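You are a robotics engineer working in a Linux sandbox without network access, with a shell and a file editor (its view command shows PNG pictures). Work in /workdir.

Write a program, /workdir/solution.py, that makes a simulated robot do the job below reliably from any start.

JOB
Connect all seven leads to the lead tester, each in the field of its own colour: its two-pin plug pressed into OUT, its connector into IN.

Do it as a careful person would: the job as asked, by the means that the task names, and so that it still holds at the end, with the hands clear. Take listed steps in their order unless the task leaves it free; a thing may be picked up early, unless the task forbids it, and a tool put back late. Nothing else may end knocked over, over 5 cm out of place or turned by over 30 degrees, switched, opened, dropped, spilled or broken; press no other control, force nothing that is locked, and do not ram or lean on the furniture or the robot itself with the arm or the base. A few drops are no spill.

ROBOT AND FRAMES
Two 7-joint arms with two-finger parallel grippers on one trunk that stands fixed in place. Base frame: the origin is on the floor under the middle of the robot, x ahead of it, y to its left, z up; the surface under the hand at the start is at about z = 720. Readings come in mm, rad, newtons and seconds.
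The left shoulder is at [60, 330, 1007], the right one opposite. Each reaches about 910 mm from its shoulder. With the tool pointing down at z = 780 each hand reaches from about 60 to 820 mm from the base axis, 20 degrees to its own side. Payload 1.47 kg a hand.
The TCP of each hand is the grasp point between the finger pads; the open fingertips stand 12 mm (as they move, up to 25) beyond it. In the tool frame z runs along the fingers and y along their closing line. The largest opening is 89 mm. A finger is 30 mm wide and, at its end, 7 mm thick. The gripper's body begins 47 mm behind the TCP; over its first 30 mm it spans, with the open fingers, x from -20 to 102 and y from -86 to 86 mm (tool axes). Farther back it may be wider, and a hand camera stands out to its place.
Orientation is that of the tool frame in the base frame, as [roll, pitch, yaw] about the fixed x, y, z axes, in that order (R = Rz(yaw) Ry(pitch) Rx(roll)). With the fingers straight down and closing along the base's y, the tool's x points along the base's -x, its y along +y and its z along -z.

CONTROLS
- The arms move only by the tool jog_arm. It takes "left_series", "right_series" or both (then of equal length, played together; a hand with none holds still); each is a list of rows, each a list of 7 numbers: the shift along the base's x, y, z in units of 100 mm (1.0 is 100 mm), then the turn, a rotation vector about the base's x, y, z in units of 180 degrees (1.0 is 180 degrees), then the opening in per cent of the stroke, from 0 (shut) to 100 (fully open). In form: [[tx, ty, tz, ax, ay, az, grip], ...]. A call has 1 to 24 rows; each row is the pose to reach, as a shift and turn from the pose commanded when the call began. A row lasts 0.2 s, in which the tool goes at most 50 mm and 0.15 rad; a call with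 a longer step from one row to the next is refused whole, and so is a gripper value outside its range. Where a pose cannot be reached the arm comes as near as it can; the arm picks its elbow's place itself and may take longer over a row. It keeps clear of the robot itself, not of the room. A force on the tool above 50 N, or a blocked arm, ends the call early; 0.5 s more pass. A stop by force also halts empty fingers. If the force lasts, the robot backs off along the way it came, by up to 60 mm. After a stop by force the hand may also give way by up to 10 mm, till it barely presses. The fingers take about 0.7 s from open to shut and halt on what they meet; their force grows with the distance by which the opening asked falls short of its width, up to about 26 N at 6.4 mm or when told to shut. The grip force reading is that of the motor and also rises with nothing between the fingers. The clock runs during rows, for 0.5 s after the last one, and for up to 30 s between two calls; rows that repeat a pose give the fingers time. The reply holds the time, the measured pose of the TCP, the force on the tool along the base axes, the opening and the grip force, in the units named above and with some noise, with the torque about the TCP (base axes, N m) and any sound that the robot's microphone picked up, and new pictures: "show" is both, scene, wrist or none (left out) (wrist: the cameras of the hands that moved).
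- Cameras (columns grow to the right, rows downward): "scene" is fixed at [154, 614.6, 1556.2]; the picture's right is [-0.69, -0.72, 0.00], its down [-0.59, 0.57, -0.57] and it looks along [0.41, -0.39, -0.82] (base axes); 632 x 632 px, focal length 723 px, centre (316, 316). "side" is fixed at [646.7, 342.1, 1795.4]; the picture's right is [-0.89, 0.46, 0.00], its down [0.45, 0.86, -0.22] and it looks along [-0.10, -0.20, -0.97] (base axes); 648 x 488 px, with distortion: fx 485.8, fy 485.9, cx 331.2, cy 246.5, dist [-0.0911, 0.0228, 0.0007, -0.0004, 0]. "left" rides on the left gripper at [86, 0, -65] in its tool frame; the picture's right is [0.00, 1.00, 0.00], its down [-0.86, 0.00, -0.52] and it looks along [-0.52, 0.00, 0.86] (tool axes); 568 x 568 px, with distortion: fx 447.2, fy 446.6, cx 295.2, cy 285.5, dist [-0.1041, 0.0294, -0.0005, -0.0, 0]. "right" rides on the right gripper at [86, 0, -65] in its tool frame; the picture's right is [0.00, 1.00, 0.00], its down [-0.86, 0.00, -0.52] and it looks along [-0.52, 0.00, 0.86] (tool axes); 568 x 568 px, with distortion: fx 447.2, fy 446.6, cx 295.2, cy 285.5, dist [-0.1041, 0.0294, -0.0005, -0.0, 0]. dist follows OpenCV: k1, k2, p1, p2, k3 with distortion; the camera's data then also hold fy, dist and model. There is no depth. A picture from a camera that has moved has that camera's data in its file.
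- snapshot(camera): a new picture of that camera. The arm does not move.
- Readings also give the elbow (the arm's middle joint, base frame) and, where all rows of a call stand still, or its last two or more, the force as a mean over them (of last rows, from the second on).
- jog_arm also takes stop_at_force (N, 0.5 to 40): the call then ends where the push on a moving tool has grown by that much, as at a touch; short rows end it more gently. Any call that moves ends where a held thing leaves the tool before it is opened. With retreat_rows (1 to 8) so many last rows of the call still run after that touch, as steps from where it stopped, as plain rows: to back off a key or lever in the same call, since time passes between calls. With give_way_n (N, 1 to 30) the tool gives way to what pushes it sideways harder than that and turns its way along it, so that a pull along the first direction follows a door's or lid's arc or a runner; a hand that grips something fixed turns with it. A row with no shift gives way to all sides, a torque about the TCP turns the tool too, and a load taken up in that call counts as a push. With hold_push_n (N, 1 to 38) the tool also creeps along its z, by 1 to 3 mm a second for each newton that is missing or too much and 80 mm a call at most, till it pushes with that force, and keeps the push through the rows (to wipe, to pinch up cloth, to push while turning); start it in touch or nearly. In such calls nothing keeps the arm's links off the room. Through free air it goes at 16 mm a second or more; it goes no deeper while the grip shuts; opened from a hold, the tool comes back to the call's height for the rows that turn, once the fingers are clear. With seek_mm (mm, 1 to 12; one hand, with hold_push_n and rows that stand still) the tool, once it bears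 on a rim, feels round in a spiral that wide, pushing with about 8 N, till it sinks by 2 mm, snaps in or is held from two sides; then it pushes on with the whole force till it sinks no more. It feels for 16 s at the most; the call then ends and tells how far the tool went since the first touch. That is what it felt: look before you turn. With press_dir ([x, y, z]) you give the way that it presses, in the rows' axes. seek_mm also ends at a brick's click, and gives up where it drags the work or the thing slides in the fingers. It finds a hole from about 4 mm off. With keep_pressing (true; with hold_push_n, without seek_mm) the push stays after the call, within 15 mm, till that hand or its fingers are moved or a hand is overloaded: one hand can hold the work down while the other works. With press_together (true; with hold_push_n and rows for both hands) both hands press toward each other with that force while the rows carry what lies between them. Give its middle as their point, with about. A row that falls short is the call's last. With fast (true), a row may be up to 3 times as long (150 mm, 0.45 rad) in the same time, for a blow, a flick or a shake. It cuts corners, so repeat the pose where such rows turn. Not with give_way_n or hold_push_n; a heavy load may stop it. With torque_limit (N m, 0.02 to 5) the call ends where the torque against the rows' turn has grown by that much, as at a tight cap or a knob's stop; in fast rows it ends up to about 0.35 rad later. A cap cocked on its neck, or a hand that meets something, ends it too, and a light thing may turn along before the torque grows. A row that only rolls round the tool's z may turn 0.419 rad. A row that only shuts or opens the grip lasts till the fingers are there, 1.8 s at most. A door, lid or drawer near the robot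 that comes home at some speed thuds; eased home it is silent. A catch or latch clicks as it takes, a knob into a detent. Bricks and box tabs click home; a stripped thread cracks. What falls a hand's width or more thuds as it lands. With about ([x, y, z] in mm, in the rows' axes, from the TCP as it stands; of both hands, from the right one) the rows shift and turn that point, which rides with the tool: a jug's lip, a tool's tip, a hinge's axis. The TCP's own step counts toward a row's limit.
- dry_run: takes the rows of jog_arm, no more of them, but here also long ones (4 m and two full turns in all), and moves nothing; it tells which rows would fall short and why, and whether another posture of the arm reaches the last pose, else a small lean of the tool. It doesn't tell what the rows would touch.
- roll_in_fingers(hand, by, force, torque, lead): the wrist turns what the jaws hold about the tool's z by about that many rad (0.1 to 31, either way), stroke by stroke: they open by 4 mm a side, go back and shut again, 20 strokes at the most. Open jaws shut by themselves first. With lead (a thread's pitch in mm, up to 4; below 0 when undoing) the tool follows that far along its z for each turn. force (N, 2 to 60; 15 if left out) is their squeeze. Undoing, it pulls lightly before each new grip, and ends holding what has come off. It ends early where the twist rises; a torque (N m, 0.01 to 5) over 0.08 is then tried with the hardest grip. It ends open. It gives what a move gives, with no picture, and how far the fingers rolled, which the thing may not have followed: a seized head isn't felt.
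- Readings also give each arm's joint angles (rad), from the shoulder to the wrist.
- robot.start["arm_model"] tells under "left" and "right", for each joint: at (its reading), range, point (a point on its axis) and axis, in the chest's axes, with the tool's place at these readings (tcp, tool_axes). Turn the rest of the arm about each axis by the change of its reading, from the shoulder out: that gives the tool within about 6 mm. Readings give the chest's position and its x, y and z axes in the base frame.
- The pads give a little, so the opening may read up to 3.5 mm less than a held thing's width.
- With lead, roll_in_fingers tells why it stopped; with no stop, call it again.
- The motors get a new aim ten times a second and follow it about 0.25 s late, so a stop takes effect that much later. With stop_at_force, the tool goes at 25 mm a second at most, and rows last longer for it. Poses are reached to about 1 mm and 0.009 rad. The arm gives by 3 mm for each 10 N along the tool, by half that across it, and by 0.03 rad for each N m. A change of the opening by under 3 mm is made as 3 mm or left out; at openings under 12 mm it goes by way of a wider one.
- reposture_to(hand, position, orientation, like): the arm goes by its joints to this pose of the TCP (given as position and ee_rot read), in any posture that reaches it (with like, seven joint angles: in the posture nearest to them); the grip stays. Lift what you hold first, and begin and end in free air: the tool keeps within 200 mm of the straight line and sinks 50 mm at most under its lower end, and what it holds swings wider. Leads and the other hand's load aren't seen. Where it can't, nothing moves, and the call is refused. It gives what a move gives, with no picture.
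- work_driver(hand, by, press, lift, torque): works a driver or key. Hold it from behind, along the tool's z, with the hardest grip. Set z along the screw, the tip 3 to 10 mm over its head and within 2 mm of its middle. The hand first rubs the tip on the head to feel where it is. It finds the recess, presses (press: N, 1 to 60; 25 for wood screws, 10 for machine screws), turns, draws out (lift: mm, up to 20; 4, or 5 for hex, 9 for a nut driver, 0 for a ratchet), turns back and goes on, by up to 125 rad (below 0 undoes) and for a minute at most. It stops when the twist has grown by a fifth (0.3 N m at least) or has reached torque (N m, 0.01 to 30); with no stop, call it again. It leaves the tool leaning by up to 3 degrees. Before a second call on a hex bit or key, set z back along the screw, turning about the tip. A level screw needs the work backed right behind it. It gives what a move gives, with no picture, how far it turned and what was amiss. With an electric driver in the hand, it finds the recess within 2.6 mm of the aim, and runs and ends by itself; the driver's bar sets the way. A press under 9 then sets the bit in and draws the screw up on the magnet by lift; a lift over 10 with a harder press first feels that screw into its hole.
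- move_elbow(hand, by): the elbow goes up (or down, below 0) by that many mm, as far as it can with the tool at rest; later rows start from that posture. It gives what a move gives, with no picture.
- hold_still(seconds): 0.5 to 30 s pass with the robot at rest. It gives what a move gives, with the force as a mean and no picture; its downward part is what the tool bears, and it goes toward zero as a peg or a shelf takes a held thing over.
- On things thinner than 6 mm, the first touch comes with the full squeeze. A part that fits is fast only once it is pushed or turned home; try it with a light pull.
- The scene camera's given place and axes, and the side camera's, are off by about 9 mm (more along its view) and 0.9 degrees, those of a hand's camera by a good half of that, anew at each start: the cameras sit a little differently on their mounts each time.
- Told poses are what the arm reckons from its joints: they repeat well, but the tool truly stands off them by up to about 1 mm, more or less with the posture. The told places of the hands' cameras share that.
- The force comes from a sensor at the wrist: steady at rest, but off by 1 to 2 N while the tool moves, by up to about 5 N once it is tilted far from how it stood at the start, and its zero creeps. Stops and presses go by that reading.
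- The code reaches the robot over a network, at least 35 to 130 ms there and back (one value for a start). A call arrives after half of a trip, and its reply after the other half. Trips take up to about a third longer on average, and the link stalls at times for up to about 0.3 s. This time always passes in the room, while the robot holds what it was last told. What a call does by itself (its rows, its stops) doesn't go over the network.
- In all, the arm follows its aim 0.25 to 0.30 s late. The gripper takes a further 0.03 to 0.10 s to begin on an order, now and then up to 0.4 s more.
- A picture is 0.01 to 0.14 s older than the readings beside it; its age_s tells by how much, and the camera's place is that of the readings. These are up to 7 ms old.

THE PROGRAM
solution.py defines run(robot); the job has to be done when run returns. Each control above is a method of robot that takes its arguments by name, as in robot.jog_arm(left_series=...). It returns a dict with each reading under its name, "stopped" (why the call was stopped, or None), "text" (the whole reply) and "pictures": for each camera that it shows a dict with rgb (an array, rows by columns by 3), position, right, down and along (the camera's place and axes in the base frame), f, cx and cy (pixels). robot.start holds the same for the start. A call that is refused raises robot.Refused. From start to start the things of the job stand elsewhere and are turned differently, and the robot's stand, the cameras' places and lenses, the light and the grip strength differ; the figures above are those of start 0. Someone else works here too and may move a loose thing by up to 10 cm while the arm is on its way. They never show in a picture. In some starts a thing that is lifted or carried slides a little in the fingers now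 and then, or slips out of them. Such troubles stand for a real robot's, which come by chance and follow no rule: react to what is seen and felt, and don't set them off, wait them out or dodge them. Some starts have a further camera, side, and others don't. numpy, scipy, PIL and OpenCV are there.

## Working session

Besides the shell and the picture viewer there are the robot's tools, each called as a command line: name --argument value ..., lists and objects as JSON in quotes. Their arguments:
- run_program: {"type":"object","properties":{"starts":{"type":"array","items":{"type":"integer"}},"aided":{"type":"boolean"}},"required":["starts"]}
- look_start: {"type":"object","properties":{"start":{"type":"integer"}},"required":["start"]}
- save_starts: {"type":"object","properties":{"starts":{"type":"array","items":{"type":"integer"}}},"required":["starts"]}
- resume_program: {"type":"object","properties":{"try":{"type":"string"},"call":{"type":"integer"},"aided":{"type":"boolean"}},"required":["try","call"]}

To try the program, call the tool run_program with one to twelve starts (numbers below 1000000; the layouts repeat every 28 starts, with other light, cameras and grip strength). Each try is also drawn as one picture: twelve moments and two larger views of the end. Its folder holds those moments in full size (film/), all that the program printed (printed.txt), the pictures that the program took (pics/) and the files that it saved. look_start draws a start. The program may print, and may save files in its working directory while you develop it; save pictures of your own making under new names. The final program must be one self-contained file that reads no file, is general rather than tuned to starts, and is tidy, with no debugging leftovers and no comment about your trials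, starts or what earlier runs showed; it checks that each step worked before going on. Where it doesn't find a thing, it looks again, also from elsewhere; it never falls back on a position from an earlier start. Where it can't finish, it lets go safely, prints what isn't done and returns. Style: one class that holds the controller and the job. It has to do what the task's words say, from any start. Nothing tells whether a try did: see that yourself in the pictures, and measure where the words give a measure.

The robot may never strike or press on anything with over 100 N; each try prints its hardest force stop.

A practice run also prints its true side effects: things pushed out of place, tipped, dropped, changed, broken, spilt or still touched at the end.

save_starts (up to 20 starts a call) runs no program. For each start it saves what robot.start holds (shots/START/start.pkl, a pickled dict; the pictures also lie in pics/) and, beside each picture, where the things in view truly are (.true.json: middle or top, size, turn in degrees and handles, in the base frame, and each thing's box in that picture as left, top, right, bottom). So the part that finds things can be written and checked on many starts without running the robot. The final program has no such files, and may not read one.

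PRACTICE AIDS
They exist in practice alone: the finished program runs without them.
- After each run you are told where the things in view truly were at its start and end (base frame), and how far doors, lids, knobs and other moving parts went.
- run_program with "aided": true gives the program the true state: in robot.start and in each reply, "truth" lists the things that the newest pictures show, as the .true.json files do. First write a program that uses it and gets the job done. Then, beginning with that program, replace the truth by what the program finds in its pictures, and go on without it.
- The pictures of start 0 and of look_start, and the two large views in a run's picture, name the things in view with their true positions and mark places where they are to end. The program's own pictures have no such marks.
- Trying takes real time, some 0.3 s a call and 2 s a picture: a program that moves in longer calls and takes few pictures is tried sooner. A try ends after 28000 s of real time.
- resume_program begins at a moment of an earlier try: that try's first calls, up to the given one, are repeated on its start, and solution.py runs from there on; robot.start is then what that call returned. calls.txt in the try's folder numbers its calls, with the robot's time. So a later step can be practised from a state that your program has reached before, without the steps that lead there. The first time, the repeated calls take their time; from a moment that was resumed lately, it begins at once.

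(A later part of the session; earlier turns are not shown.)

View /workdir/view/a.png

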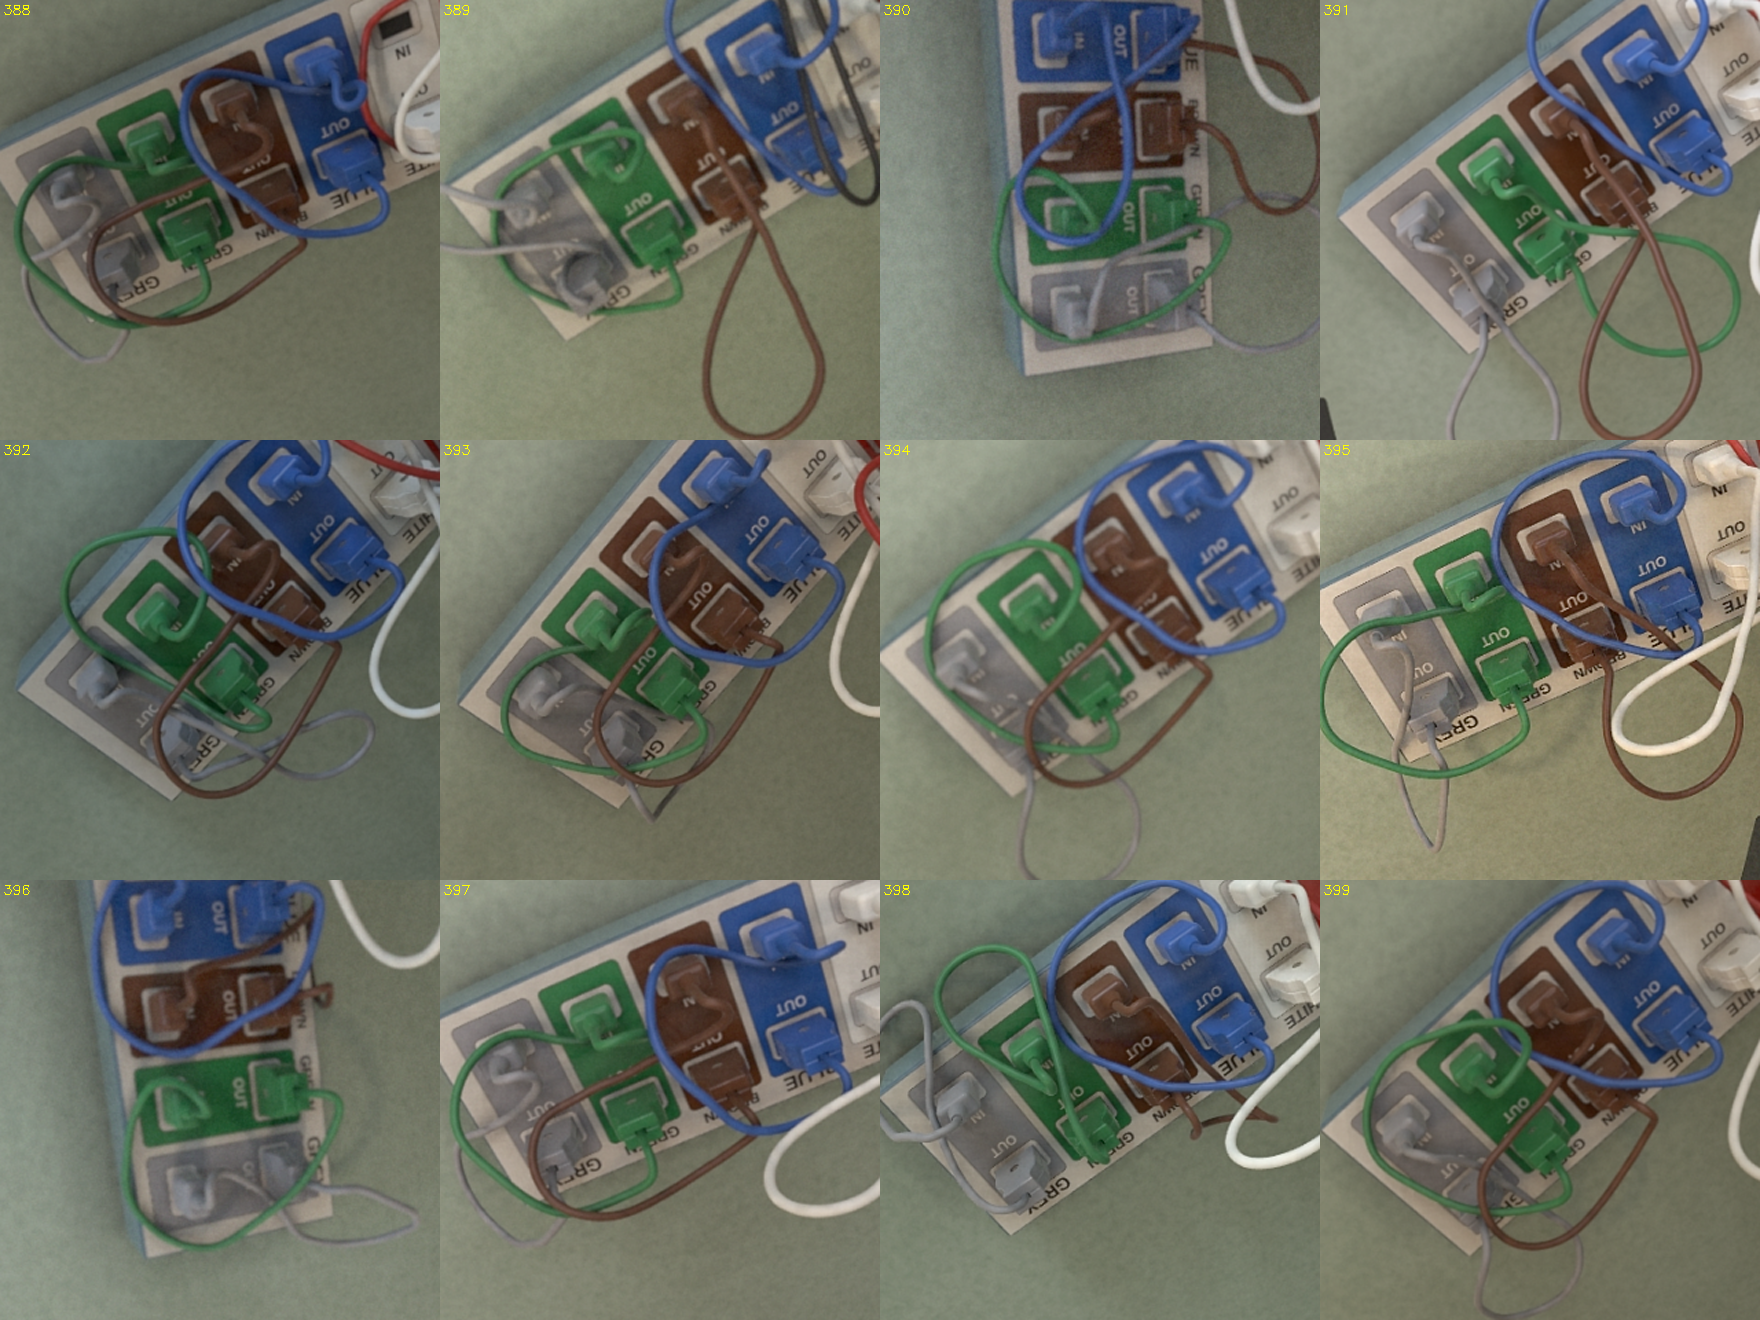

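```bash
cd /workdir && for s in 388 389; do echo == $s; ls runs/043_start$s | head; ls runs/043_start$s/pics/*.png | wc -l; wc -l runs/043_start$s/calls.txt; done; cat dev/pm.py; head -c 1500 runs/043_start388/calls.txt; cat src/h_job.py | wc -l
```

```text
== 388
calls.txt
film
film.png
pics
printed.txt
solution.py
stock.pkl
514
1762 runs/043_start388/calls.txt
== 389
calls.txt
film
film.png
pics
printed.txt
solution.py
stock.pkl
732
2088 runs/043_start389/calls.txt
# pm.py cols size TRY:START n|a-b ... -> montage of a final-form try's pictures
import sys,glob,cv2,os,numpy as np
sys.path.insert(0,'/workdir/dev'); from mont import mont
cols,size=int(sys.argv[1]),int(sys.argv[2]); fs=[];names=[]
for a in sys.argv[3:]:
    if ':' in a: t,s=a.split(':'); allf=sorted(glob.glob(f'/workdir/runs/{t}_start{s}/pics/*.png'),key=lambda f:int(os.path.basename(f).split('_')[0])); num=[int(os.path.basename(f).split('_')[0]) for f in allf]; continue
    if '-' in a: lo,hi=map(int,a.split('-')); sel=[f for f,n in zip(allf,num) if lo<=n<=hi]
    else: sel=[[f for f,n in zip(allf,num) if n<=int(a)][-1]]
    fs+=sel; names+=[s+':'+os.path.basename(f)[:-4] for f in sel]
cv2.imwrite('/workdir/view/a.png',mont([(255*(cv2.imread(f)/255.)**0.8).astype(np.uint8) for f in fs],cols,size,names))
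1 2.2 s reposture_to
2 4.1 s reposture_to
3 4.9 s jog_arm
4 4.9 s snapshot
5 7.1 s jog_arm
6 7.2 s snapshot
7 9.6 s jog_arm
8 9.6 s snapshot
9 11.8 s jog_arm
10 11.9 s snapshot
11 13.9 s reposture_to
12 16.4 s jog_arm
13 16.5 s snapshot
14 17.9 s jog_arm
15 17.9 s snapshot
16 20.0 s jog_arm
17 20.0 s snapshot
18 21.6 s jog_arm
19 21.6 s snapshot
20 24.6 s jog_arm
21 24.6 s snapshot
22 27.0 s jog_arm
23 27.1 s snapshot
24 29.8 s jog_arm
25 29.9 s snapshot
26 33.7 s jog_arm
27 33.7 s snapshot
28 35.5 s jog_arm
29 37.5 s reposture_to
30 41.2 s jog_arm
31 41.3 s snapshot
32 43.7 s jog_arm
33 43.8 s snapshot
34 46.5 s jog_arm
35 46.6 s snapshot
36 48.4 s jog_arm
37 48.4 s snapshot
38 65.9 s jog_arm
39 68.7 s reposture_to
40 73.3 s reposture_to
41 75.7 s jog_arm
42 75.7 s snapshot
43 77.3 s jog_arm
44 79.7 s jog_arm
45 80.8 s jog_arm
46 85.8 s jog_arm
47 89.6 s jog_arm
48 105.1 s hold_still
49 109.5 s jog_arm
50 111.3 s jog_arm
51 112.3 s jog_arm
52 113.5 s jog_arm
53 116.7 s jog_arm
54 117.8 s jog_arm
55 118.8 s jog_arm
56 121.6 s reposture_to
57 122.8 s jog_arm
58 122.8 s snapshot
59 124.8 s jog_arm
60 124.9 s snapshot
61 130.7 s jog_arm
62 132.6 s reposture_to
63 135.6 s jog_arm
64 135.6 s snapshot
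65 137.4 s jog_arm
66 139.2 s jog_arm
67 140.4 s jog_arm
68 146.1 s jog_arm
69 148.8 s jog_arm
70 150.0 s reposture_to
71 151.1 s reposture_to
72 153.8 s reposture_to
73 154.7 s jog_arm
74 154.8 s snapshot
75 155.8 s hold_still
76 155.9 s snapshot
77 157.2 s hold_still
78 157.2 s snap987
```

View /workdir/runs/043_start389/film.png

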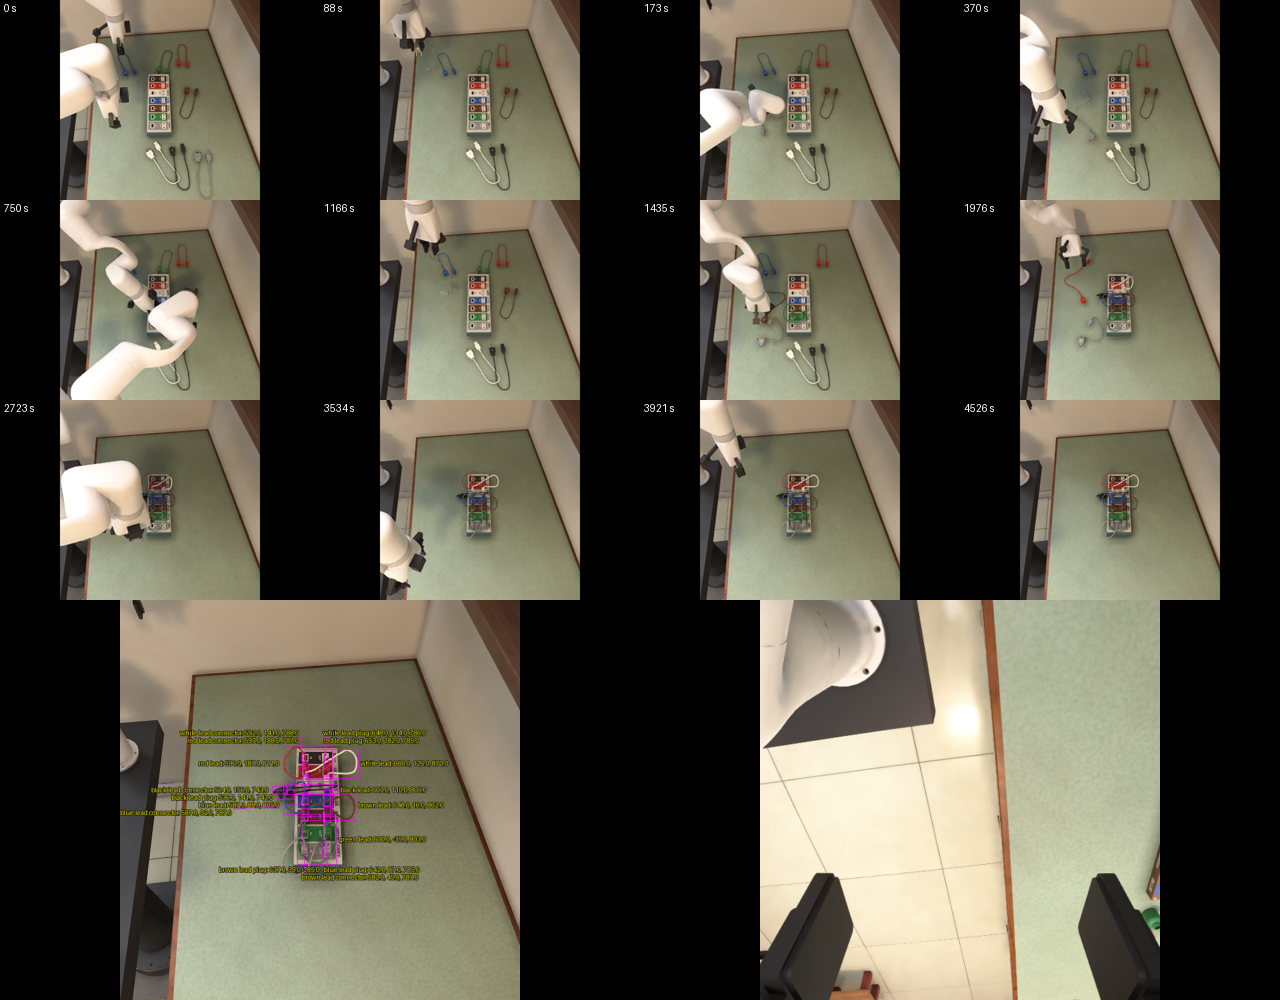

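View /workdir/runs/043_start388/film.png

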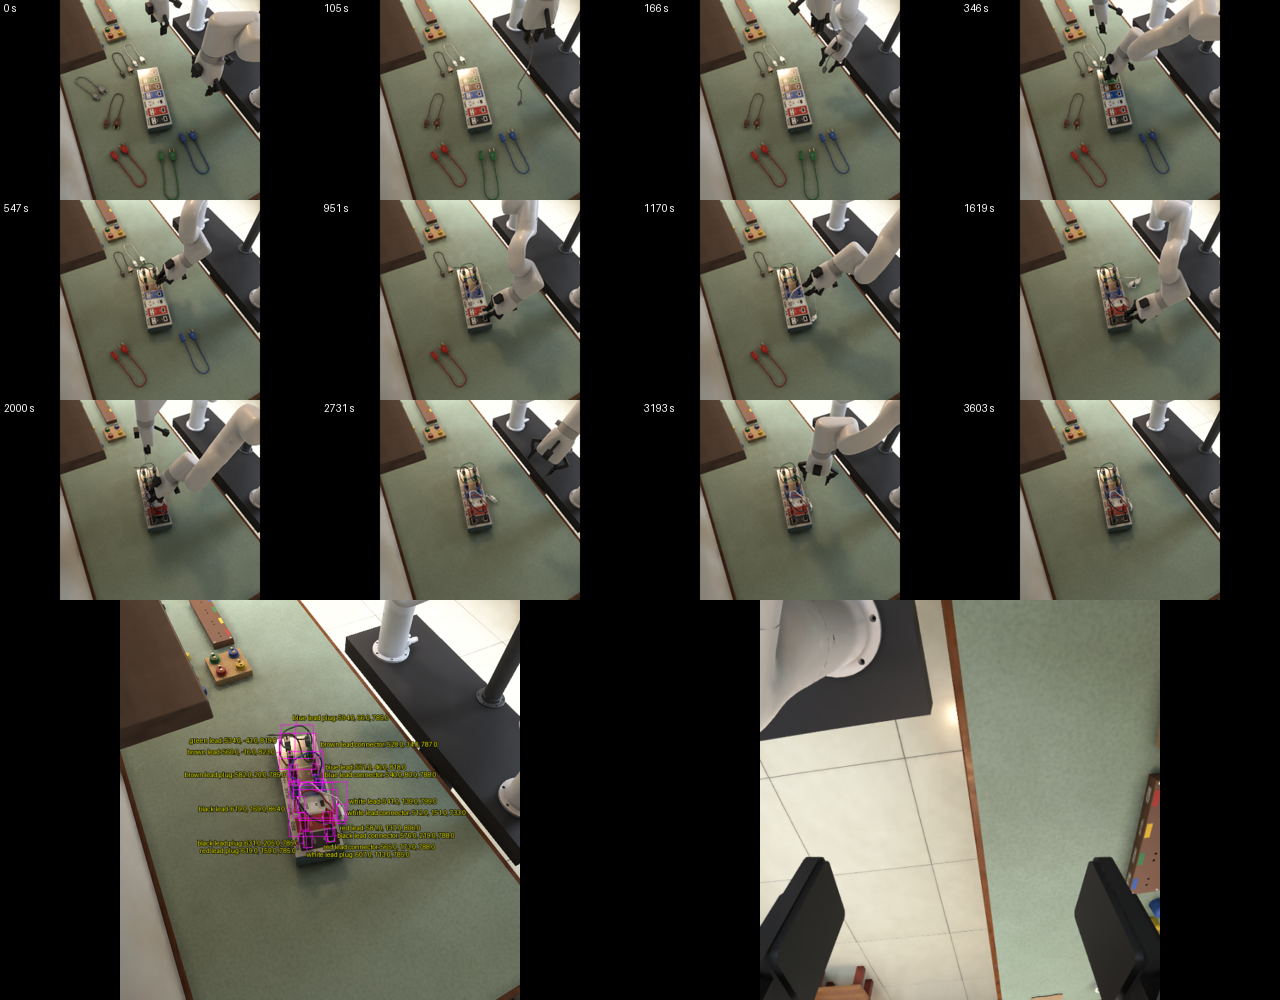

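```bash
cd /workdir && cat src/h_job.py
```

```text
# ---------------------------------------------------------------- the job
# One hand lifts a lead by an end and the other takes the end that hangs down. The plug goes in, then the connector.
# The fields are done from right to left, and each cord's slack is left on the side that is done.

TIME_LIMIT = 4500.0


class Setback(Exception):
    """A step didn't work."""


class LeadJob:
    def __init__(self, robot):
        self.robot, self.now = robot, robot.start
        self.chains = {hand: arm_chain(robot.start, hand) for hand in HANDS}
        self.openings = {hand: OPEN for hand in HANDS}
        self.mounts = {hand: np.eye(4) for hand in HANDS}
        self.whites = {}
        self.tester, self.tester_known = None, False
        self.room = walls(560)
        self.loose = {}
        self.guesses = {}
        self.recent = {}
        self.held = {}
        self.failed_picks = []
        self.failed_catches = []
        self.sought = []
        self.laid = []
        self.seated = set()

    # ------------------------------------------------------------ controls

    def tool(self, hand):
        return pose(self.now[hand + '_position'], Rotation.from_euler('xyz', self.now[hand + '_ee_rot']).as_matrix())

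    def joints(self, hand):
        return np.array(self.now[hand + '_joint angles'])

    def gap(self, hand):
        return self.now[hand + '_finger_gap']

    def drive(self, hands, stages, step=45.0, swing=0.14, rest=0, **options):
        """Takes tools along straight lines through stages of targets; returns why they were stopped, or None."""
        path = joint_steps([self.tool(hand) for hand in hands], stages, step, swing)
        path += path[-1:] * rest
        for first in range(0, len(path), 22):
            series = {}
            for hand, goals in zip(hands, zip(*path[first:first + 22])):
                start = self.tool(hand)
                series[hand + '_series'] = np.array([[*(goal - start)[:3, 3] / 100, *turn_vector(goal @ inverse(start)) / np.pi,
                                                      100 * self.openings[hand] / OPEN] for goal in goals]).tolist()
            self.now = self.robot.jog_arm(**series, **options)
            if self.now['stopped']:
                return self.now['stopped']
        return None

    def move(self, hand, *targets, opening=None, **options):
        if opening is not None:
            self.openings[hand] = opening
        return self.drive([hand], [[target] for target in targets or [self.tool(hand)]], **options)

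    def go(self, hand, *targets, **options):
        stopped = self.move(hand, *targets, **options)
        if stopped:
            raise Setback(stopped)

    def reposture(self, hand, goal, joints):
        try:
            self.now = self.robot.reposture_to(hand=hand, position=goal[:3, 3].tolist(), like=joints.tolist(),
                                               orientation=Rotation.from_matrix(goal[:3, :3]).as_euler('xyz').tolist())
        except self.robot.Refused:
            return False
        return not self.now['stopped']

    def picture(self, hand):
        return self.robot.snapshot(camera=hand)['pictures'][hand]

    def look(self, hand):
        view = make_view(self.picture(hand), hand, self.tool(hand), self.gap(hand), self.mounts[hand])
        return classify(view, self.tester, self.whites[hand]) if self.whites else view

    # ------------------------------------------------------------ getting about

    def parked(self, hand):
        return arm_at(self.chains[hand], PARKED)[0]

    def solids(self, hand, without=None, joints=None):
        """Blocks round all that this hand may not touch. Unless its joints are given, an empty other arm is parked."""
        blocks = list(self.room)
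        if hand:
            mate = other(hand)
            if joints is None:
                joints = self.joints(mate) if mate in self.held else PARKED
            blocks += arm_blocks(self.chains[mate], joints, 28 if mate in self.held else OPEN)
        if self.tester is not None:
            blocks.append(block(self.tester, TESTER_NEAR - 3, TESTER_FAR + 3, -TESTER_END - 3, TESTER_END + 3, -TESTER_HEIGHT, 0))
        blocks += [part_block(end[1], part) for end, part in self.loose.items() if end != without]
        return blocks + [part_block(end[1], upright(self.tester, *end, SEATED[end[1]])) for end in self.seated if end != without]

    def surroundings(self, hand):
        blocks = self.solids(hand, joints=self.joints(other(hand)))
        return eased(blocks, arm_balls(self.chains[hand], self.joints(hand), self.gap(hand)))

    def cords(self):
        """Blocks round the room that cords may take up."""
        blocks = [block(np.eye(4), 180, 1500, -1500, 1500, 0, TABLE + 70)]
        for colour in {colour for colour, _ in self.seated}:
            blocks.append(block(self.tester @ pose(socket_place(colour, 'plug')), -110, 70, -90, 70, 0, 150))
        for hand in self.held:
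            blocks.append(block(self.tool(hand), -80, -10, -60, 60, 0, 350))
        return blocks

    def ways(self, hand, goal, legs):
        """Ways of the empty hand to a pose from which the legs can be run.

        Each is (targets, posture): the posture, if any, is taken by the joints at the second target."""
        chain, gap, solids = self.chains[hand], self.openings[hand], self.solids(hand)
        near, wide = packed(solids), packed(solids + self.cords())
        up, over = raised(chain, self.tool(hand), gap), raised(chain, goal, gap)
        for way in ([([goal], gap, wide)], [([up], gap, near), ([over], gap, wide), ([goal], gap, near)]):
            joints = rehearse(chain, self.joints(hand), way)
            if joints is not None and abs(joints[2]) < 0.7 and rehearse(chain, joints, legs) is not None:
                yield [targets[0] for targets, _, _ in way], None
        for swivel in SWIVELS:
            posture = posture_near(chain, swivel, over)
            if posture is not None and rehearse(chain, posture, [([over, goal], gap, near)] + legs) is not None:
                yield [up, over, goal], posture

    def visit(self, hand, goal, legs=()):
        """Brings the empty hand to a pose from which the legs can be run; False where there is no way."""
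        for targets, posture in self.ways(hand, goal, list(legs)):
            self.park(other(hand))
            if posture is not None:
                self.rise(hand)
                if not self.reposture(hand, targets[1], posture):
                    self.park(hand)
                    if not self.reposture(hand, targets[1], posture):
                        continue
            self.go(hand, *(targets if posture is None else [goal]))
            return True
        return False

    def glide(self, hand, postures):
        """Takes an arm by its joints through postures that lie close together."""
        for posture in postures:
            if not self.reposture(hand, arm_at(self.chains[hand], posture)[0], posture):
                raise Setback('the arm cannot change its posture')

    def run_any(self, hand, routes, step=45.0, swing=0.14, beyond=(), **options):
        """Runs the first of some routes that the arm can follow without touching anything; False if there is none.

        The arm must be able to go on through the poses beyond. If need be, it takes another posture on the first leg."""
        chain, gap, solids, routes = self.chains[hand], self.gap(hand), self.surroundings(hand), list(routes)
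        for seed, route in itertools.product([None] + SWIVELS + LEANING, routes):
            found = passage(chain, self.joints(hand), seed, [(steps(route[0], [*route, *beyond], step, swing), gap, solids)])
            if found:
                self.glide(hand, found[0])
                self.go(hand, *route, step=step, swing=swing, **options)
                return True
        return False

    def run_together(self, stages):
        """Moves both hands through stages, each a target for each hand, if the arms can."""
        stages = [[stage[hand] for hand in HANDS] for stage in stages]
        if not rehearse_together([self.chains[hand] for hand in HANDS], [self.joints(hand) for hand in HANDS],
                                 stages, self.solids(None)):
            return False
        stopped = self.drive(HANDS, stages, *GENTLE, stop_at_force=12)
        if stopped:
            raise Setback(stopped)
        return True

    def rise(self, hand):
        up = raised(self.chains[hand], self.tool(hand), self.openings[hand])
        if distance(up, self.tool(hand))[0] > 8:
            self.go(hand, up)

    def straighten(self, hand):
        """Raises the elbow over the line from the shoulder to the wrist; the tool keeps its pose."""
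        legs = [([self.tool(hand)], self.gap(hand), self.surroundings(hand))]
        found = passage(self.chains[hand], self.joints(hand), SWIVELS[0], legs)
        if found and len(found[0]) > 1:
            self.glide(hand, found[0])

    def is_out(self, hand):
        return distance(self.parked(hand), self.tool(hand))[0] > 15

    def park(self, hand):
        if self.is_out(hand) and hand not in self.held:
            self.rise(hand)
            if not self.reposture(hand, self.parked(hand), PARKED):
                self.go(hand, self.parked(hand))

    def handy(self, place):
        """The hand to look at a place with: the one that is out already, if it is not too far."""
        return min(HANDS, key=lambda hand: np.linalg.norm(place - self.chains[hand]['points'][0]) - 150 * self.is_out(hand))

    def view_of(self, hand, place, direction, reach):
        """A view of a place along a direction, or None where the hand can't take one."""
        heading = yaw_of(self.tool(hand))
        for change in np.radians((0, 35, -35, 70, -70, 110, -110, 180)):
            goal = looking_at(place, unit(np.array(direction, float)), reach, heading + change)
            if any(posture is None for _, posture in itertools.islice(self.ways(hand, goal, []), 1)):
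                self.visit(hand, goal)
                return self.look(hand)
        goal = looking_at(place, unit(np.array(direction, float)), reach, np.pi + SIDE[hand] * 0.7)
        return self.look(hand) if self.visit(hand, goal) else None

    # ------------------------------------------------------------ taking stock

    def survey(self):
        views = []
        for hand in HANDS:
            for x, y, lean in ((380, 300, 0), (520, 290, -0.17), (520, 60, -0.17), (370, 60, 0)):
                place = (x, SIDE[hand] * y + (40 if y < 100 else 0), 1060)
                if self.visit(hand, pose(place, facing(np.pi + SIDE[hand] * 0.44, lean))):
                    views.append(self.look(hand))
        return views

    def take_stock(self):
        views = self.survey()
        self.tester, match = find_tester(views)
        if match < 0.3:
            raise Setback('the tester is not in sight')
        close = []
        for hand in HANDS[::-1]:
            place = apply(self.tester, (-28, SIDE[hand] * 70, 0))
            for heading, lean, reach in ((10, 0, 260), (10, -35, 200), (60, 25, 200), (100, 50, 190)):
                axes = facing(np.pi + SIDE[hand] * np.radians(heading), np.radians(lean))
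                if self.visit(hand, pose(place - axes @ (CAMERA + reach * np.array([-0.34, 0, 0.94])), axes)):
                    close.append(self.look(hand))
        for reach in (14.0, 5.0):
            tracks = [(view, track_tester(view, self.tester, reach)) for view in views + close]
            self.tester, self.mounts = calibrate([(view, *track[1:]) for view, track in tracks if track], self.tester)
            for view in views + close:
                mounted(view, self.mounts[view['hand']])
        self.whites = {hand: np.median([white for view in views + close if view['hand'] == hand
                                        for white in panel_white(view, self.tester)], axis=0) for hand in HANDS}
        views = [classify(view, self.tester, self.whites[view['hand']]) for view in views]
        for colour in FIELDS:
            self.find_lead(views, colour)
        left, things = map_table(views, self.tester, self.loose.values())
        self.room = walls(left) + things
        self.tester_known = True

    def find_lead(self, views, colour):
        """Notes where the ends of a lead lie flat on the table."""
        plane = grid(240, 980, -520, 680, 4).reshape(-1, 3) + Z * (TABLE + 8)
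        known = []
        for end in self.free_ends(colour):
            sights = [sight(view, colour, known) for view in views]
            fits = [fit_part(sights, end[1], place, 'lying') for place in lumps(sights, plane, 4)]
            best = max(fits, key=lambda fit: fit['likeness'], default=None)
            self.loose.pop(end, None)
            if best and best['likeness'] > 0.3:
                self.loose[end], self.guesses[colour] = best['pose'], best['pose'][:3, 3]
                known.append((end[1], best['pose']))

    # ------------------------------------------------------------ finding a lead

    def free_ends(self, colour):
        return [(colour, kind) for kind in PIECES if (colour, kind) not in self.seated]

    def held_part(self, hand):
        return self.tool(hand) @ inverse(self.held[hand]['grip'])

    def sights(self, views, colour, known=(), hanging=False):
        """What views show of a lead's plastic, less the ends that are known, seated or held."""
        alike = [colour, *(() if hanging else KIN[colour])]
        known = [*known, *((end[1], upright(self.tester, *end, SEATED[end[1]])) for end in self.seated if end[0] in alike),
                 *((hold['end'][1], self.held_part(hand)) for hand, hold in self.held.items())]
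        absent = [name for name in FIELDS if hanging or not self.free_ends(name)]
        return [sight(view, colour, known, absent, hanging) for view in views if view]

    def look_closely(self, colour, place):
        """Looks from two sides for a lead's ends at a place, and notes those that are there; they are no fixed things."""
        hand = self.handy(place)
        views = [view for side in (SIDE[hand], -SIDE[hand])
                 for view in [self.view_of(hand, place, self.tester[:3, :3] @ (0.25, side * 0.45, -1), 280)] if view]
        self.tester = followed(views, self.tester, 10.0) if views else self.tester
        known, ends = [], self.free_ends(colour)
        while ends:
            fits = best_fits(self.sights(views, colour, known), [kind for _, kind in ends], box_points(90, 90, -40, 40, 4) + place, 3)
            if not fits or fits[0]['likeness'] < 0.35:
                break
            end = colour, fits[0]['kind']
            self.loose[end], self.recent[end] = fits[0]['pose'], views
            self.room = [solid for solid in self.room if distance(solid[0], self.loose[end])[0] > 45]
            known.append((end[1], fits[0]['pose']))
            ends.remove(end)

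    def locate(self, colour):
        """Looks for a lead's free ends: where it was last, then all over the table."""
< truncated lines 296-709 >
...ot None and abs(joints[6]) < 2.75
                    and all(self.catching(hand, hold, face, joints) is not None for face in faces)):
                if not self.run_any(holder, [route], step=12, swing=0.1):
                    self.park(hand)
                    self.go(holder, *route, step=12, swing=0.1)
                return place
        raise Setback('its hanging end cannot be got at')

    def close_in(self, hold, part, sights):
        """Looks once more at a hanging end from close by, and grips it. Where it sits askew, the hand turns round it."""
        hand, (colour, kind) = hold['hand'], hold['end']
        self.go(hand, part @ hold['grip'] @ pose(-130 * Z))
        part = polished(sights + self.sights([self.look(hand)], colour, hanging=True), kind, part)
        self.go(hand, part @ hold['grip'] @ pose(-60 * Z), opening=hold['width'] + 30)
        self.go(hand, part @ hold['grip'], step=20)
        for skew in (16, -16):
            if not 1.5 < self.shut(hold) < 8:
                break
            self.go(hand, opening=hold['width'] + 14)
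            self.run_any(hand, [[rolled(part, skew) @ hold['grip']]], swing=0.06, rest=5)
        self.grip(hold)

    def offer(self, hand):
        """Lifts a held lead till its other end hangs at the hanging place."""
        for detour in ([], [[self.above(hand, shifted(self.tool(hand), 40 * Z))]]):
            self.run_any(hand, detour, *GENTLE)
            if self.run_any(hand, self.offering_routes(self.held[hand], self.tool(hand)), step=30):
                return
        raise Setback('the hand cannot lift it')

    def catch(self, hand):
        """Takes the end that hangs from the other hand."""
        holder = other(hand)
        end, place = mate_of(self.held[holder]['end']), self.hanging_place(holder)
        if distance(self.tool(holder), self.offering(self.held[holder]))[0] > 30:
            self.park(hand)
            self.offer(holder)
        try:
            for _ in range(4):
                self.straighten(holder)
                part, sights = self.see_hanging(hand, end, place)
                for hold, face in self.approaches(hand, end, part):
                    postures = self.catching(hand, hold, face)
                    if postures is not None:
                        self.glide(hand, postures)
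                        return self.close_in(hold, face, sights)
                place = self.present(hand, end, part)
            raise Setback('its hanging end cannot be got at')
        except Setback:
            self.failed_catches.append(end)
            raise

    # ------------------------------------------------------------ seating the ends

    def holder(self, kind):
        return next(hand for hand, hold in self.held.items() if hold['end'][1] == kind)

    def over_socket(self, hand, x, y, z):
        """The tool pose that holds an end upright, its tip at a place (tester's axes) from its socket."""
        hold = self.held[hand]
        return shifted(upright(self.tester, *hold['end'], TIP[hold['end'][1]]) @ hold['grip'], self.tester[:3, :3] @ (x, y, z))

    def tip_height(self, hand):
        return (self.tool(hand) - self.over_socket(hand, 0, 0, 0))[2, 3]

    def above(self, hand, tool):
        """A pose over another, with the fingers down, from which the arm can take any posture."""
        return in_reach(self.chains[hand], pose(tool[:3, 3] + (-10, 0, 60), facing(INWARD[hand])))

    def come_abreast(self):
        """Brings both hands side by side in front of the tester, their cameras toward the robot.

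        The upper hand turns first, while the cord runs down from it and cannot wind round its fingers.
        If the cord goes taut all the same, the lower hand lets go."""
        lower, upper = sorted(HANDS, key=lambda hand: self.tool(hand)[2, 3])
        top, bottom = self.tool(upper), self.tool(lower)
        if (top - bottom)[2, 3] > 150:
            places = [bottom[:3, 3] + (x, SIDE[upper] * y, z) for x, y, z in ((45, 150, 210), (90, 150, 200), (45, 190, 180))]
            turns = both_ways(yaw_of(top), INWARD[upper])
            routes = [[tool] + orbit(tool, place, angle, 0 * Z) for place in places
                      for tool in [pose(place, top[:3, :3])] for angle in turns]
            try:
                turned = self.run_any(upper, routes, 25, stop_at_force=18)
            except Setback:
                self.failed_catches.append(self.held[lower]['end'])
                self.withdraw(lower)
                raise
            if turned and not self.run_any(lower, [[self.abreast(lower, bottom)]], 25):
                self.go(lower, self.abreast(lower, bottom), step=8, swing=0.05, stop_at_force=12)
        for hand in HANDS:
            self.straighten(hand)
        if not self.run_together([{hand: pose(self.in_front(SIDE[hand] * 110, 210), facing(INWARD[hand])) for hand in HANDS}]):
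            raise Setback('the hands are in each other\'s way')

    def gather(self):
        """Brings the plug before its field, and the connector to where it waits; at each new try that is closer by."""
        hand, waiting = self.holder('plug'), self.holder('connector')
        end, span = self.held[hand]['end'], self.held[hand].get('span', 1.0)
        self.held[hand]['span'] = 0.78 * span
        self.come_abreast()
        front, low, over, near, home = (self.over_socket(hand, *place) for place in
                                        ((-70, 0, 60), (-70, 0, 7), (0, 0, 45), (0, 0, 7), (0, 0, -15)))
        for (x, y), (change, lean) in itertools.product(WAITING_PLACES[end[0] != FIELDS[0]:], ((0, 0), (0.6, 0), (0, -0.35))):
            wait = pose(apply(self.tester, socket_place(*end) + span * np.array([x, SIDE[waiting] * y, 160])),
                        facing(INWARD[waiting] + SIDE[waiting] * change, lean))
            if (self.run_together([{hand: self.above(hand, front), waiting: wait}])
                    and self.run_any(hand, [[front, low, near], [over, near]], *GENTLE, beyond=[home], stop_at_force=12)):
                return
        raise Setback('the hands cannot bring it to its field')

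    def carry(self, hand, *places, **options):
        """Takes the tip of a held end through places by its socket; a hand with the other end goes along."""
        shifts = [(self.over_socket(hand, *place) - self.tool(hand))[:3, 3] for place in places]
        self.drive(list(self.held), [[shifted(self.tool(one), by) for one in self.held] for by in shifts], 15, **options)

    def line_up(self, hand):
        """Looks at the tester from over a socket; if it has been moved, the held end goes after it."""
        before, self.tester = self.tester, followed([self.look(hand)], self.tester)
        if not is_near(before, self.tester, 6, 0.04):
            self.move(hand, shifted(self.tool(hand), 55 * Z), step=15)
            self.carry(hand, (0, 0, 60), stop_at_force=10)
            self.go(hand, self.over_socket(hand, 0, 0, 60), self.over_socket(hand, 0, 0, 7), step=15, stop_at_force=10)

    def plough(self, hand, furrow):
        """Feels on the panel how far the held end stands out, then pushes cords off the socket along places (x, y)."""
        hold = self.held[hand]
        own = socket_place(*hold['end'])[1]
        room = min(y - own - 36 for y in [own + 108, TESTER_END + 24, *(socket_place(*end)[1] for end in self.seated)] if y > own)
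        self.carry(hand, (0, 0, 45), (-16, room, 45), (-16, room, 8), stop_at_force=10)
        self.move(hand, self.over_socket(hand, -16, room, -12), step=2, stop_at_force=2)
        hold['grip'] = pose(-X * min(self.tip_height(hand), 4)) @ hold['grip']
        for x, y in ((-16, room), *furrow):
            self.carry(hand, (x, min(y, room), 2), stop_at_force=6)

    def shift_grip(self, hand):
        """Takes a half seated end anew, squarely over its socket and so high that the fingers stay off the panel."""
        hold, height = self.held[hand], self.tip_height(hand)
        seated = upright(self.tester, *hold['end'], SEATED[hold['end'][1]]) @ hold['grip']
        rise = np.clip(self.tester[2, 3] + 6 - lowest(hand_at(seated, hold['width'])), 0, 10)
        self.go(hand, opening=hold['width'] + 8)
        self.go(hand, shifted(self.over_socket(hand, 0, 0, height + rise), 3 * unit(seated[:3, 2] * (1, 1, 0))), step=4)
        self.grip(dict(hold, grip=inverse(upright(self.tester, *hold['end'], TIP[hold['end'][1]] + height)) @ self.tool(hand)))

    def has_snapped(self):
        return 'heard: snap' in self.now['text']

    def press_in(self, hand):
        """Seats the held end that stands over its socket, and lets go of it."""
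        for force, reach, furrow, regrip in TRIES:
            self.line_up(hand)
            if furrow:
                self.plough(hand, furrow)
            self.go(hand, self.over_socket(hand, 0, 0, reach + 1), step=20)
            self.move(hand, rest=1, hold_push_n=force, press_dir=[0, 0, -1], seek_mm=reach)
            if not self.has_snapped() and regrip and self.tip_height(hand) < -9:
                self.shift_grip(hand)
                self.move(hand, shifted(self.tool(hand), -32 * Z), step=1.5, stop_at_force=35)
            if self.has_snapped():
                self.seated.add(self.held[hand]['end'])
                return self.withdraw(hand)
            self.go(hand, shifted(self.tool(hand), 24 * Z), step=8)
        self.go(hand, self.over_socket(hand, -40, 0, 70))
        self.held[hand]['seating'] = False
        raise Setback('it does not go in')

    def seat_plug(self):
        hand = self.holder('plug')
        self.gather()
        self.press_in(hand)
        self.park(hand)

    def seat_connector(self):
        hand = self.holder('connector')
        side = np.clip((self.tool(hand) - self.over_socket(hand, 0, 0, 0))[:3, 3] @ self.tester[:3, 1], -50, 50)
        ways = [((-20, side, 65), (-30, 0, 7), (0, 0, 7)), ((0, side / 2, 65), (0, 0, 7)), ((0, 0, 65), (0, 0, 7))]
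        routes = [[self.over_socket(hand, *place) for place in way] for way in ways]
        for detour in ([], [[self.above(hand, routes[0][0])]]):
            self.run_any(hand, detour, *GENTLE)
            if self.run_any(hand, routes, *GENTLE, beyond=[self.over_socket(hand, 0, 0, -12)]):
                return self.press_in(hand)
        self.held[hand]['seating'] = False

    # ------------------------------------------------------------ the whole job

    def take_up(self, colour):
        """Takes a loose end of a lead. Where its last loose end can't be had, or not in three tries, it starts afresh."""
        ends = self.free_ends(colour)
        self.sought.append(ends)
        if len(ends) == 1 and self.sought.count(ends) % 4 == 0 and self.pull_out(mate_of(ends[0])):
            return
        plan = self.plan(colour)
        if not plan or not (self.may_keep(plan) or all(end in self.loose for end in ends)):
            self.locate(colour)
            plan = self.plan(colour)
        if not plan and len(ends) == 1:
            plan = self.plan_turning(ends[0])
            if not plan and self.pull_out(mate_of(ends[0])):
                return
        if not plan:
            raise Setback('the hands cannot get at it' if any(end in self.loose for end in ends) else 'it is not in sight')
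        self.take(plan)

    def advance(self, colour):
        """Does the next step for a lead."""
        self.note_slips()
        unfit = [hand for hand, hold in self.held.items() if not hold['seating']]
        if not self.held:
            self.take_up(colour)
        elif len(self.free_ends(colour)) == 1:
            self.put_down(*unfit) if unfit else self.seat_connector()
        elif len(self.held) == 1:
            (hand, hold), = self.held.items()
            self.catch(other(hand)) if self.may_keep(hold) else self.put_down(hand)
        else:
            unfit = [hand for hand in unfit if self.air_holds(hand, self.held[hand]['end'])[0]['seating']]
            self.put_down(unfit[0]) if unfit else self.seat_plug()

    def note_slips(self):
        """Forgets what has slipped from the fingers, and draws the empty hands back."""
        for hand in HANDS:
            if hand in self.held and self.gap(hand) < max(self.held[hand]['width'] - 5, 0.7):
                self.guesses[self.held.pop(hand)['end'][0]] = self.tool(hand)[:3, 3]
            if hand not in self.held and self.openings[hand] < OPEN:
                self.withdraw(hand)

    def let_go(self):
        """Puts down what the hands hold."""
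        self.note_slips()
        for hand in sorted(self.held, key=lambda hand: self.tool(hand)[2, 3]):
            if not self.attempt(self.put_down, hand) and hand in self.held:
                self.set_down(hand)

    def attempt(self, step, *arguments):
        """Runs a step; False, with the reason printed, where it meets a setback, a fit breaks down or a call is refused."""
        try:
            step(*arguments)
        except (Setback, ValueError, self.robot.Refused) as setback:
            print(*arguments, 'setback:', setback)
            return False
        return True

    def patience(self, colour):
        """After how many setbacks a lead is left for later; one that is under way would lie in the others' way."""
        return 16 if self.held or len(self.free_ends(colour)) == 1 else 8

    def connect(self, colour):
        """Works at a lead till it is connected. After two setbacks in a row it puts down what it holds."""
        outcomes = []
        while (self.free_ends(colour) and outcomes.count(False) < self.patience(colour) and len(outcomes) < 45
               and self.now['time_s'] < TIME_LIMIT):
            outcomes.append(self.attempt(self.advance, colour) if self.tester_known else self.attempt(self.take_stock))
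            if outcomes[-2:] == [False, False]:
                self.attempt(self.let_go)
        any(self.attempt(self.let_go) for _ in range(3))

    def inspect(self):
        """Looks over the tester; ends whose socket shows empty no longer count as seated."""
        for hand in HANDS:
            for x in (0.35, 0.0):
                view = self.view_of(hand, apply(self.tester, (-28, SIDE[hand] * 70, 0)), self.tester[:3, :3] @ (x, 0, -1), 340)
                for index in see_openings(view, self.tester, 2.5)[0] if view else ():
                    self.seated.discard((FIELDS[index // 3], 'connector' if index % 3 == 2 else 'plug'))

    def undone(self):
        return [end for colour in FIELDS for end in self.free_ends(colour)]

    def run(self):
        for _ in range(4):
            for colour in FIELDS:
                self.connect(colour)
            if self.tester_known and self.attempt(self.inspect) and not self.undone():
                break
        for hand in HANDS:
            self.attempt(self.park, hand)
        print('Not done: ' + ', '.join(map(' '.join, self.undone())) if self.undone() else 'All seven leads are connected.')


def run(robot):
    LeadJob(robot).run()
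```

```bash
cd /workdir && ls runs/043_start389/film; awk '$2>1500 && $2<1980' runs/043_start389/calls.txt | awk '{printf "%s:%s:%s ", $1,$2,substr($4,1,4)}'; echo; ls runs/043_start389/pics | grep png | awk -F_ '$1>0' | sort -n | awk -F_ '$1>250 && $1<420' | tr '\n' ' '
```

```text
00_0s.png
01_88s.png
02_173s.png
03_370s.png
04_750s.png
05_1166s.png
06_1435s.png
07_1976s.png
08_2723s.png
09_3534s.png
10_3921s.png
11_4526s.png
680:1501.1:hold 681:1501.2:snap 682:1507.9:hold 683:1508.0:snap 684:1509.1:hold 685:1509.2:snap 686:1510.5:hold 687:1510.6:snap 688:1510.7:snap 689:1511.9:jog_ 690:1518.0:repo 691:1518.8:jog_ 692:1518.9:snap 693:1519.2:snap 694:1522.6:jog_ 695:1522.7:snap 696:1524.1:jog_ 697:1525.6:jog_ 698:1526.8:jog_ 699:1527.7:jog_ 700:1538.2:jog_ 701:1540.8:jog_ 702:1543.8:jog_ 703:1545.8:repo 704:1547.0:repo 705:1548.2:repo 706:1549.4:repo 707:1556.7:jog_ 708:1564.2:jog_ 709:1572.2:jog_ 710:1572.3:snap 711:1573.8:jog_ 712:1577.6:jog_ 713:1578.6:jog_ 714:1579.8:jog_ 715:1582.0:jog_ 716:1583.2:jog_ 717:1584.2:jog_ 718:1586.6:repo 719:1591.3:jog_ 720:1591.4:snap 721:1592.8:jog_ 722:1598.0:jog_ 723:1599.0:jog_ 724:1600.2:jog_ 725:1602.4:jog_ 726:1603.6:jog_ 727:1606.6:jog_ 728:1609.1:repo 729:1611.5:jog_ 730:1611.6:snap 731:1613.2:jog_ 732:1615.0:jog_ 733:1616.3:jog_ 734:1621.3:jog_ 735:1623.2:jog_ 736:1624.5:repo 737:1625.7:repo 738:1632.1:repo 739:1633.2:jog_ 740:1633.3:snap 741:1634.4:hold 742:1634.5:snap 743:1635.8:hold 744:1635.9:snap 745:1636.0:snap 746:1637.2:jog_ 747:1643.3:repo 748:1644.2:jog_ 749:1644.3:snap 750:1644.5:snap 751:1648.6:jog_ 752:1654.8:repo 753:1655.8:jog_ 754:1655.9:snap 755:1657.0:hold 756:1657.1:snap 757:1658.4:hold 758:1658.5:snap 759:1658.7:snap 760:1659.8:jog_ 761:1665.9:repo 762:1666.8:jog_ 763:1666.9:snap 764:1667.1:snap 765:1670.2:jog_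 766:1670.3:snap 767:1671.7:jog_ 768:1673.2:jog_ 769:1674.4:jog_ 770:1675.2:jog_ 771:1684.4:jog_ 772:1688.2:jog_ 773:1690.4:jog_ 774:1691.6:repo 775:1692.8:repo 776:1694.0:repo 777:1695.0:repo 778:1702.8:jog_ 779:1710.0:jog_ 780:1717.9:jog_ 781:1718.0:snap 782:1719.6:jog_ 783:1724.2:jog_ 784:1725.2:jog_ 785:1726.6:jog_ 786:1728.4:jog_ 787:1729.6:jog_ 788:1730.5:jog_ 789:1732.6:repo 790:1737.3:jog_ 791:1737.4:snap 792:1739.0:jog_ 793:1749.3:jog_ 794:1750.3:jog_ 795:1751.5:jog_ 796:1754.4:jog_ 797:1756.4:jog_ 798:1762.6:jog_ 799:1762.7:snap 800:1764.3:jog_ 801:1766.0:jog_ 802:1767.2:jog_ 803:1772.2:jog_ 804:1774.9:jog_ 805:1776.1:repo 806:1777.1:repo 807:1783.6:repo 808:1784.6:jog_ 809:1784.7:snap 810:1785.8:hold 811:1785.9:snap 812:1787.2:hold 813:1787.4:snap 814:1787.5:snap 815:1788.7:jog_ 816:1794.8:repo 817:1795.8:jog_ 818:1795.9:snap 819:1796.1:snap 820:1799.3:jog_ 821:1799.4:snap 822:1801.0:jog_ 823:1802.5:jog_ 824:1803.7:jog_ 825:1804.6:jog_ 826:1816.1:jog_ 827:1819.0:jog_ 828:1821.0:jog_ 829:1822.1:repo 830:1823.2:repo 831:1824.3:repo 832:1825.4:repo 833:1833.6:jog_ 834:1840.8:jog_ 835:1847.4:jog_ 836:1847.5:snap 837:1849.0:jog_ 838:1853.0:jog_ 839:1854.0:jog_ 840:1855.3:jog_ 841:1856.6:jog_ 842:1858.4:jog_ 843:1860.9:repo 844:1865.5:jog_ 845:1865.6:snap 846:1867.2:jog_ 847:1874.8:jog_ 848:1876.0:jog_ 849:1876.1:snap 850:1883.2:jog_ 851:1885.3:jog_ 852:1886.3:jog_ 853:1887.6:jog_ 854:1891.5:jog_ 855:1892.7:jog_ 856:1893.9:jog_ 857:1895.8:jog_ 858:1897.1:jog_ 859:1898.5:jog_ 860:1899.5:jog_ 861:1909.2:jog_ 862:1910.3:jog_ 863:1911.6:jog_ 864:1913.7:jog_ 865:1914.9:jog_ 866:1916.6:jog_ 867:1919.3:repo 868:1924.2:repo 869:1926.6:jog_ 870:1926.7:snap 871:1929.1:jog_ 872:1930.7:jog_ 873:1932.0:jog_ 874:1937.0:jog_ 875:1938.2:jog_ 876:1953.8:hold 877:1958.8:jog_ 878:1960.7:jog_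 879:1961.8:jog_ 880:1963.0:jog_ 881:1964.6:jog_ 882:1965.9:jog_ 883:1967.1:jog_ 884:1971.9:repo 885:1973.1:jog_ 886:1973.2:snap 887:1975.6:jog_ 888:1975.7:snap 
251_left.png 260_left.png 262_left.png 264_left.png 265_right.png 269_right.png 270_left.png 274_left.png 277_left.png 279_left.png 280_right.png 284_right.png 285_left.png 289_left.png 291_left.png 294_left.png 296_left.png 298_left.png 299_right.png 303_right.png 304_left.png 308_left.png 310_left.png 312_left.png 313_right.png 318_right.png 319_left.png 325_left.png 327_left.png 329_left.png 330_right.png 335_right.png 336_left.png 340_left.png 342_left.png 344_left.png 346_left.png 348_left.png 349_right.png 353_right.png 354_left.png 359_left.png 361_left.png 363_left.png 364_right.png 368_right.png 369_left.png 379_right.png 396_left.png 400_left.png 419_left.png 
```

```bash
cd /workdir && python dev/pm.py 4 440 043:389 799-870
```

```text
(no output)
```

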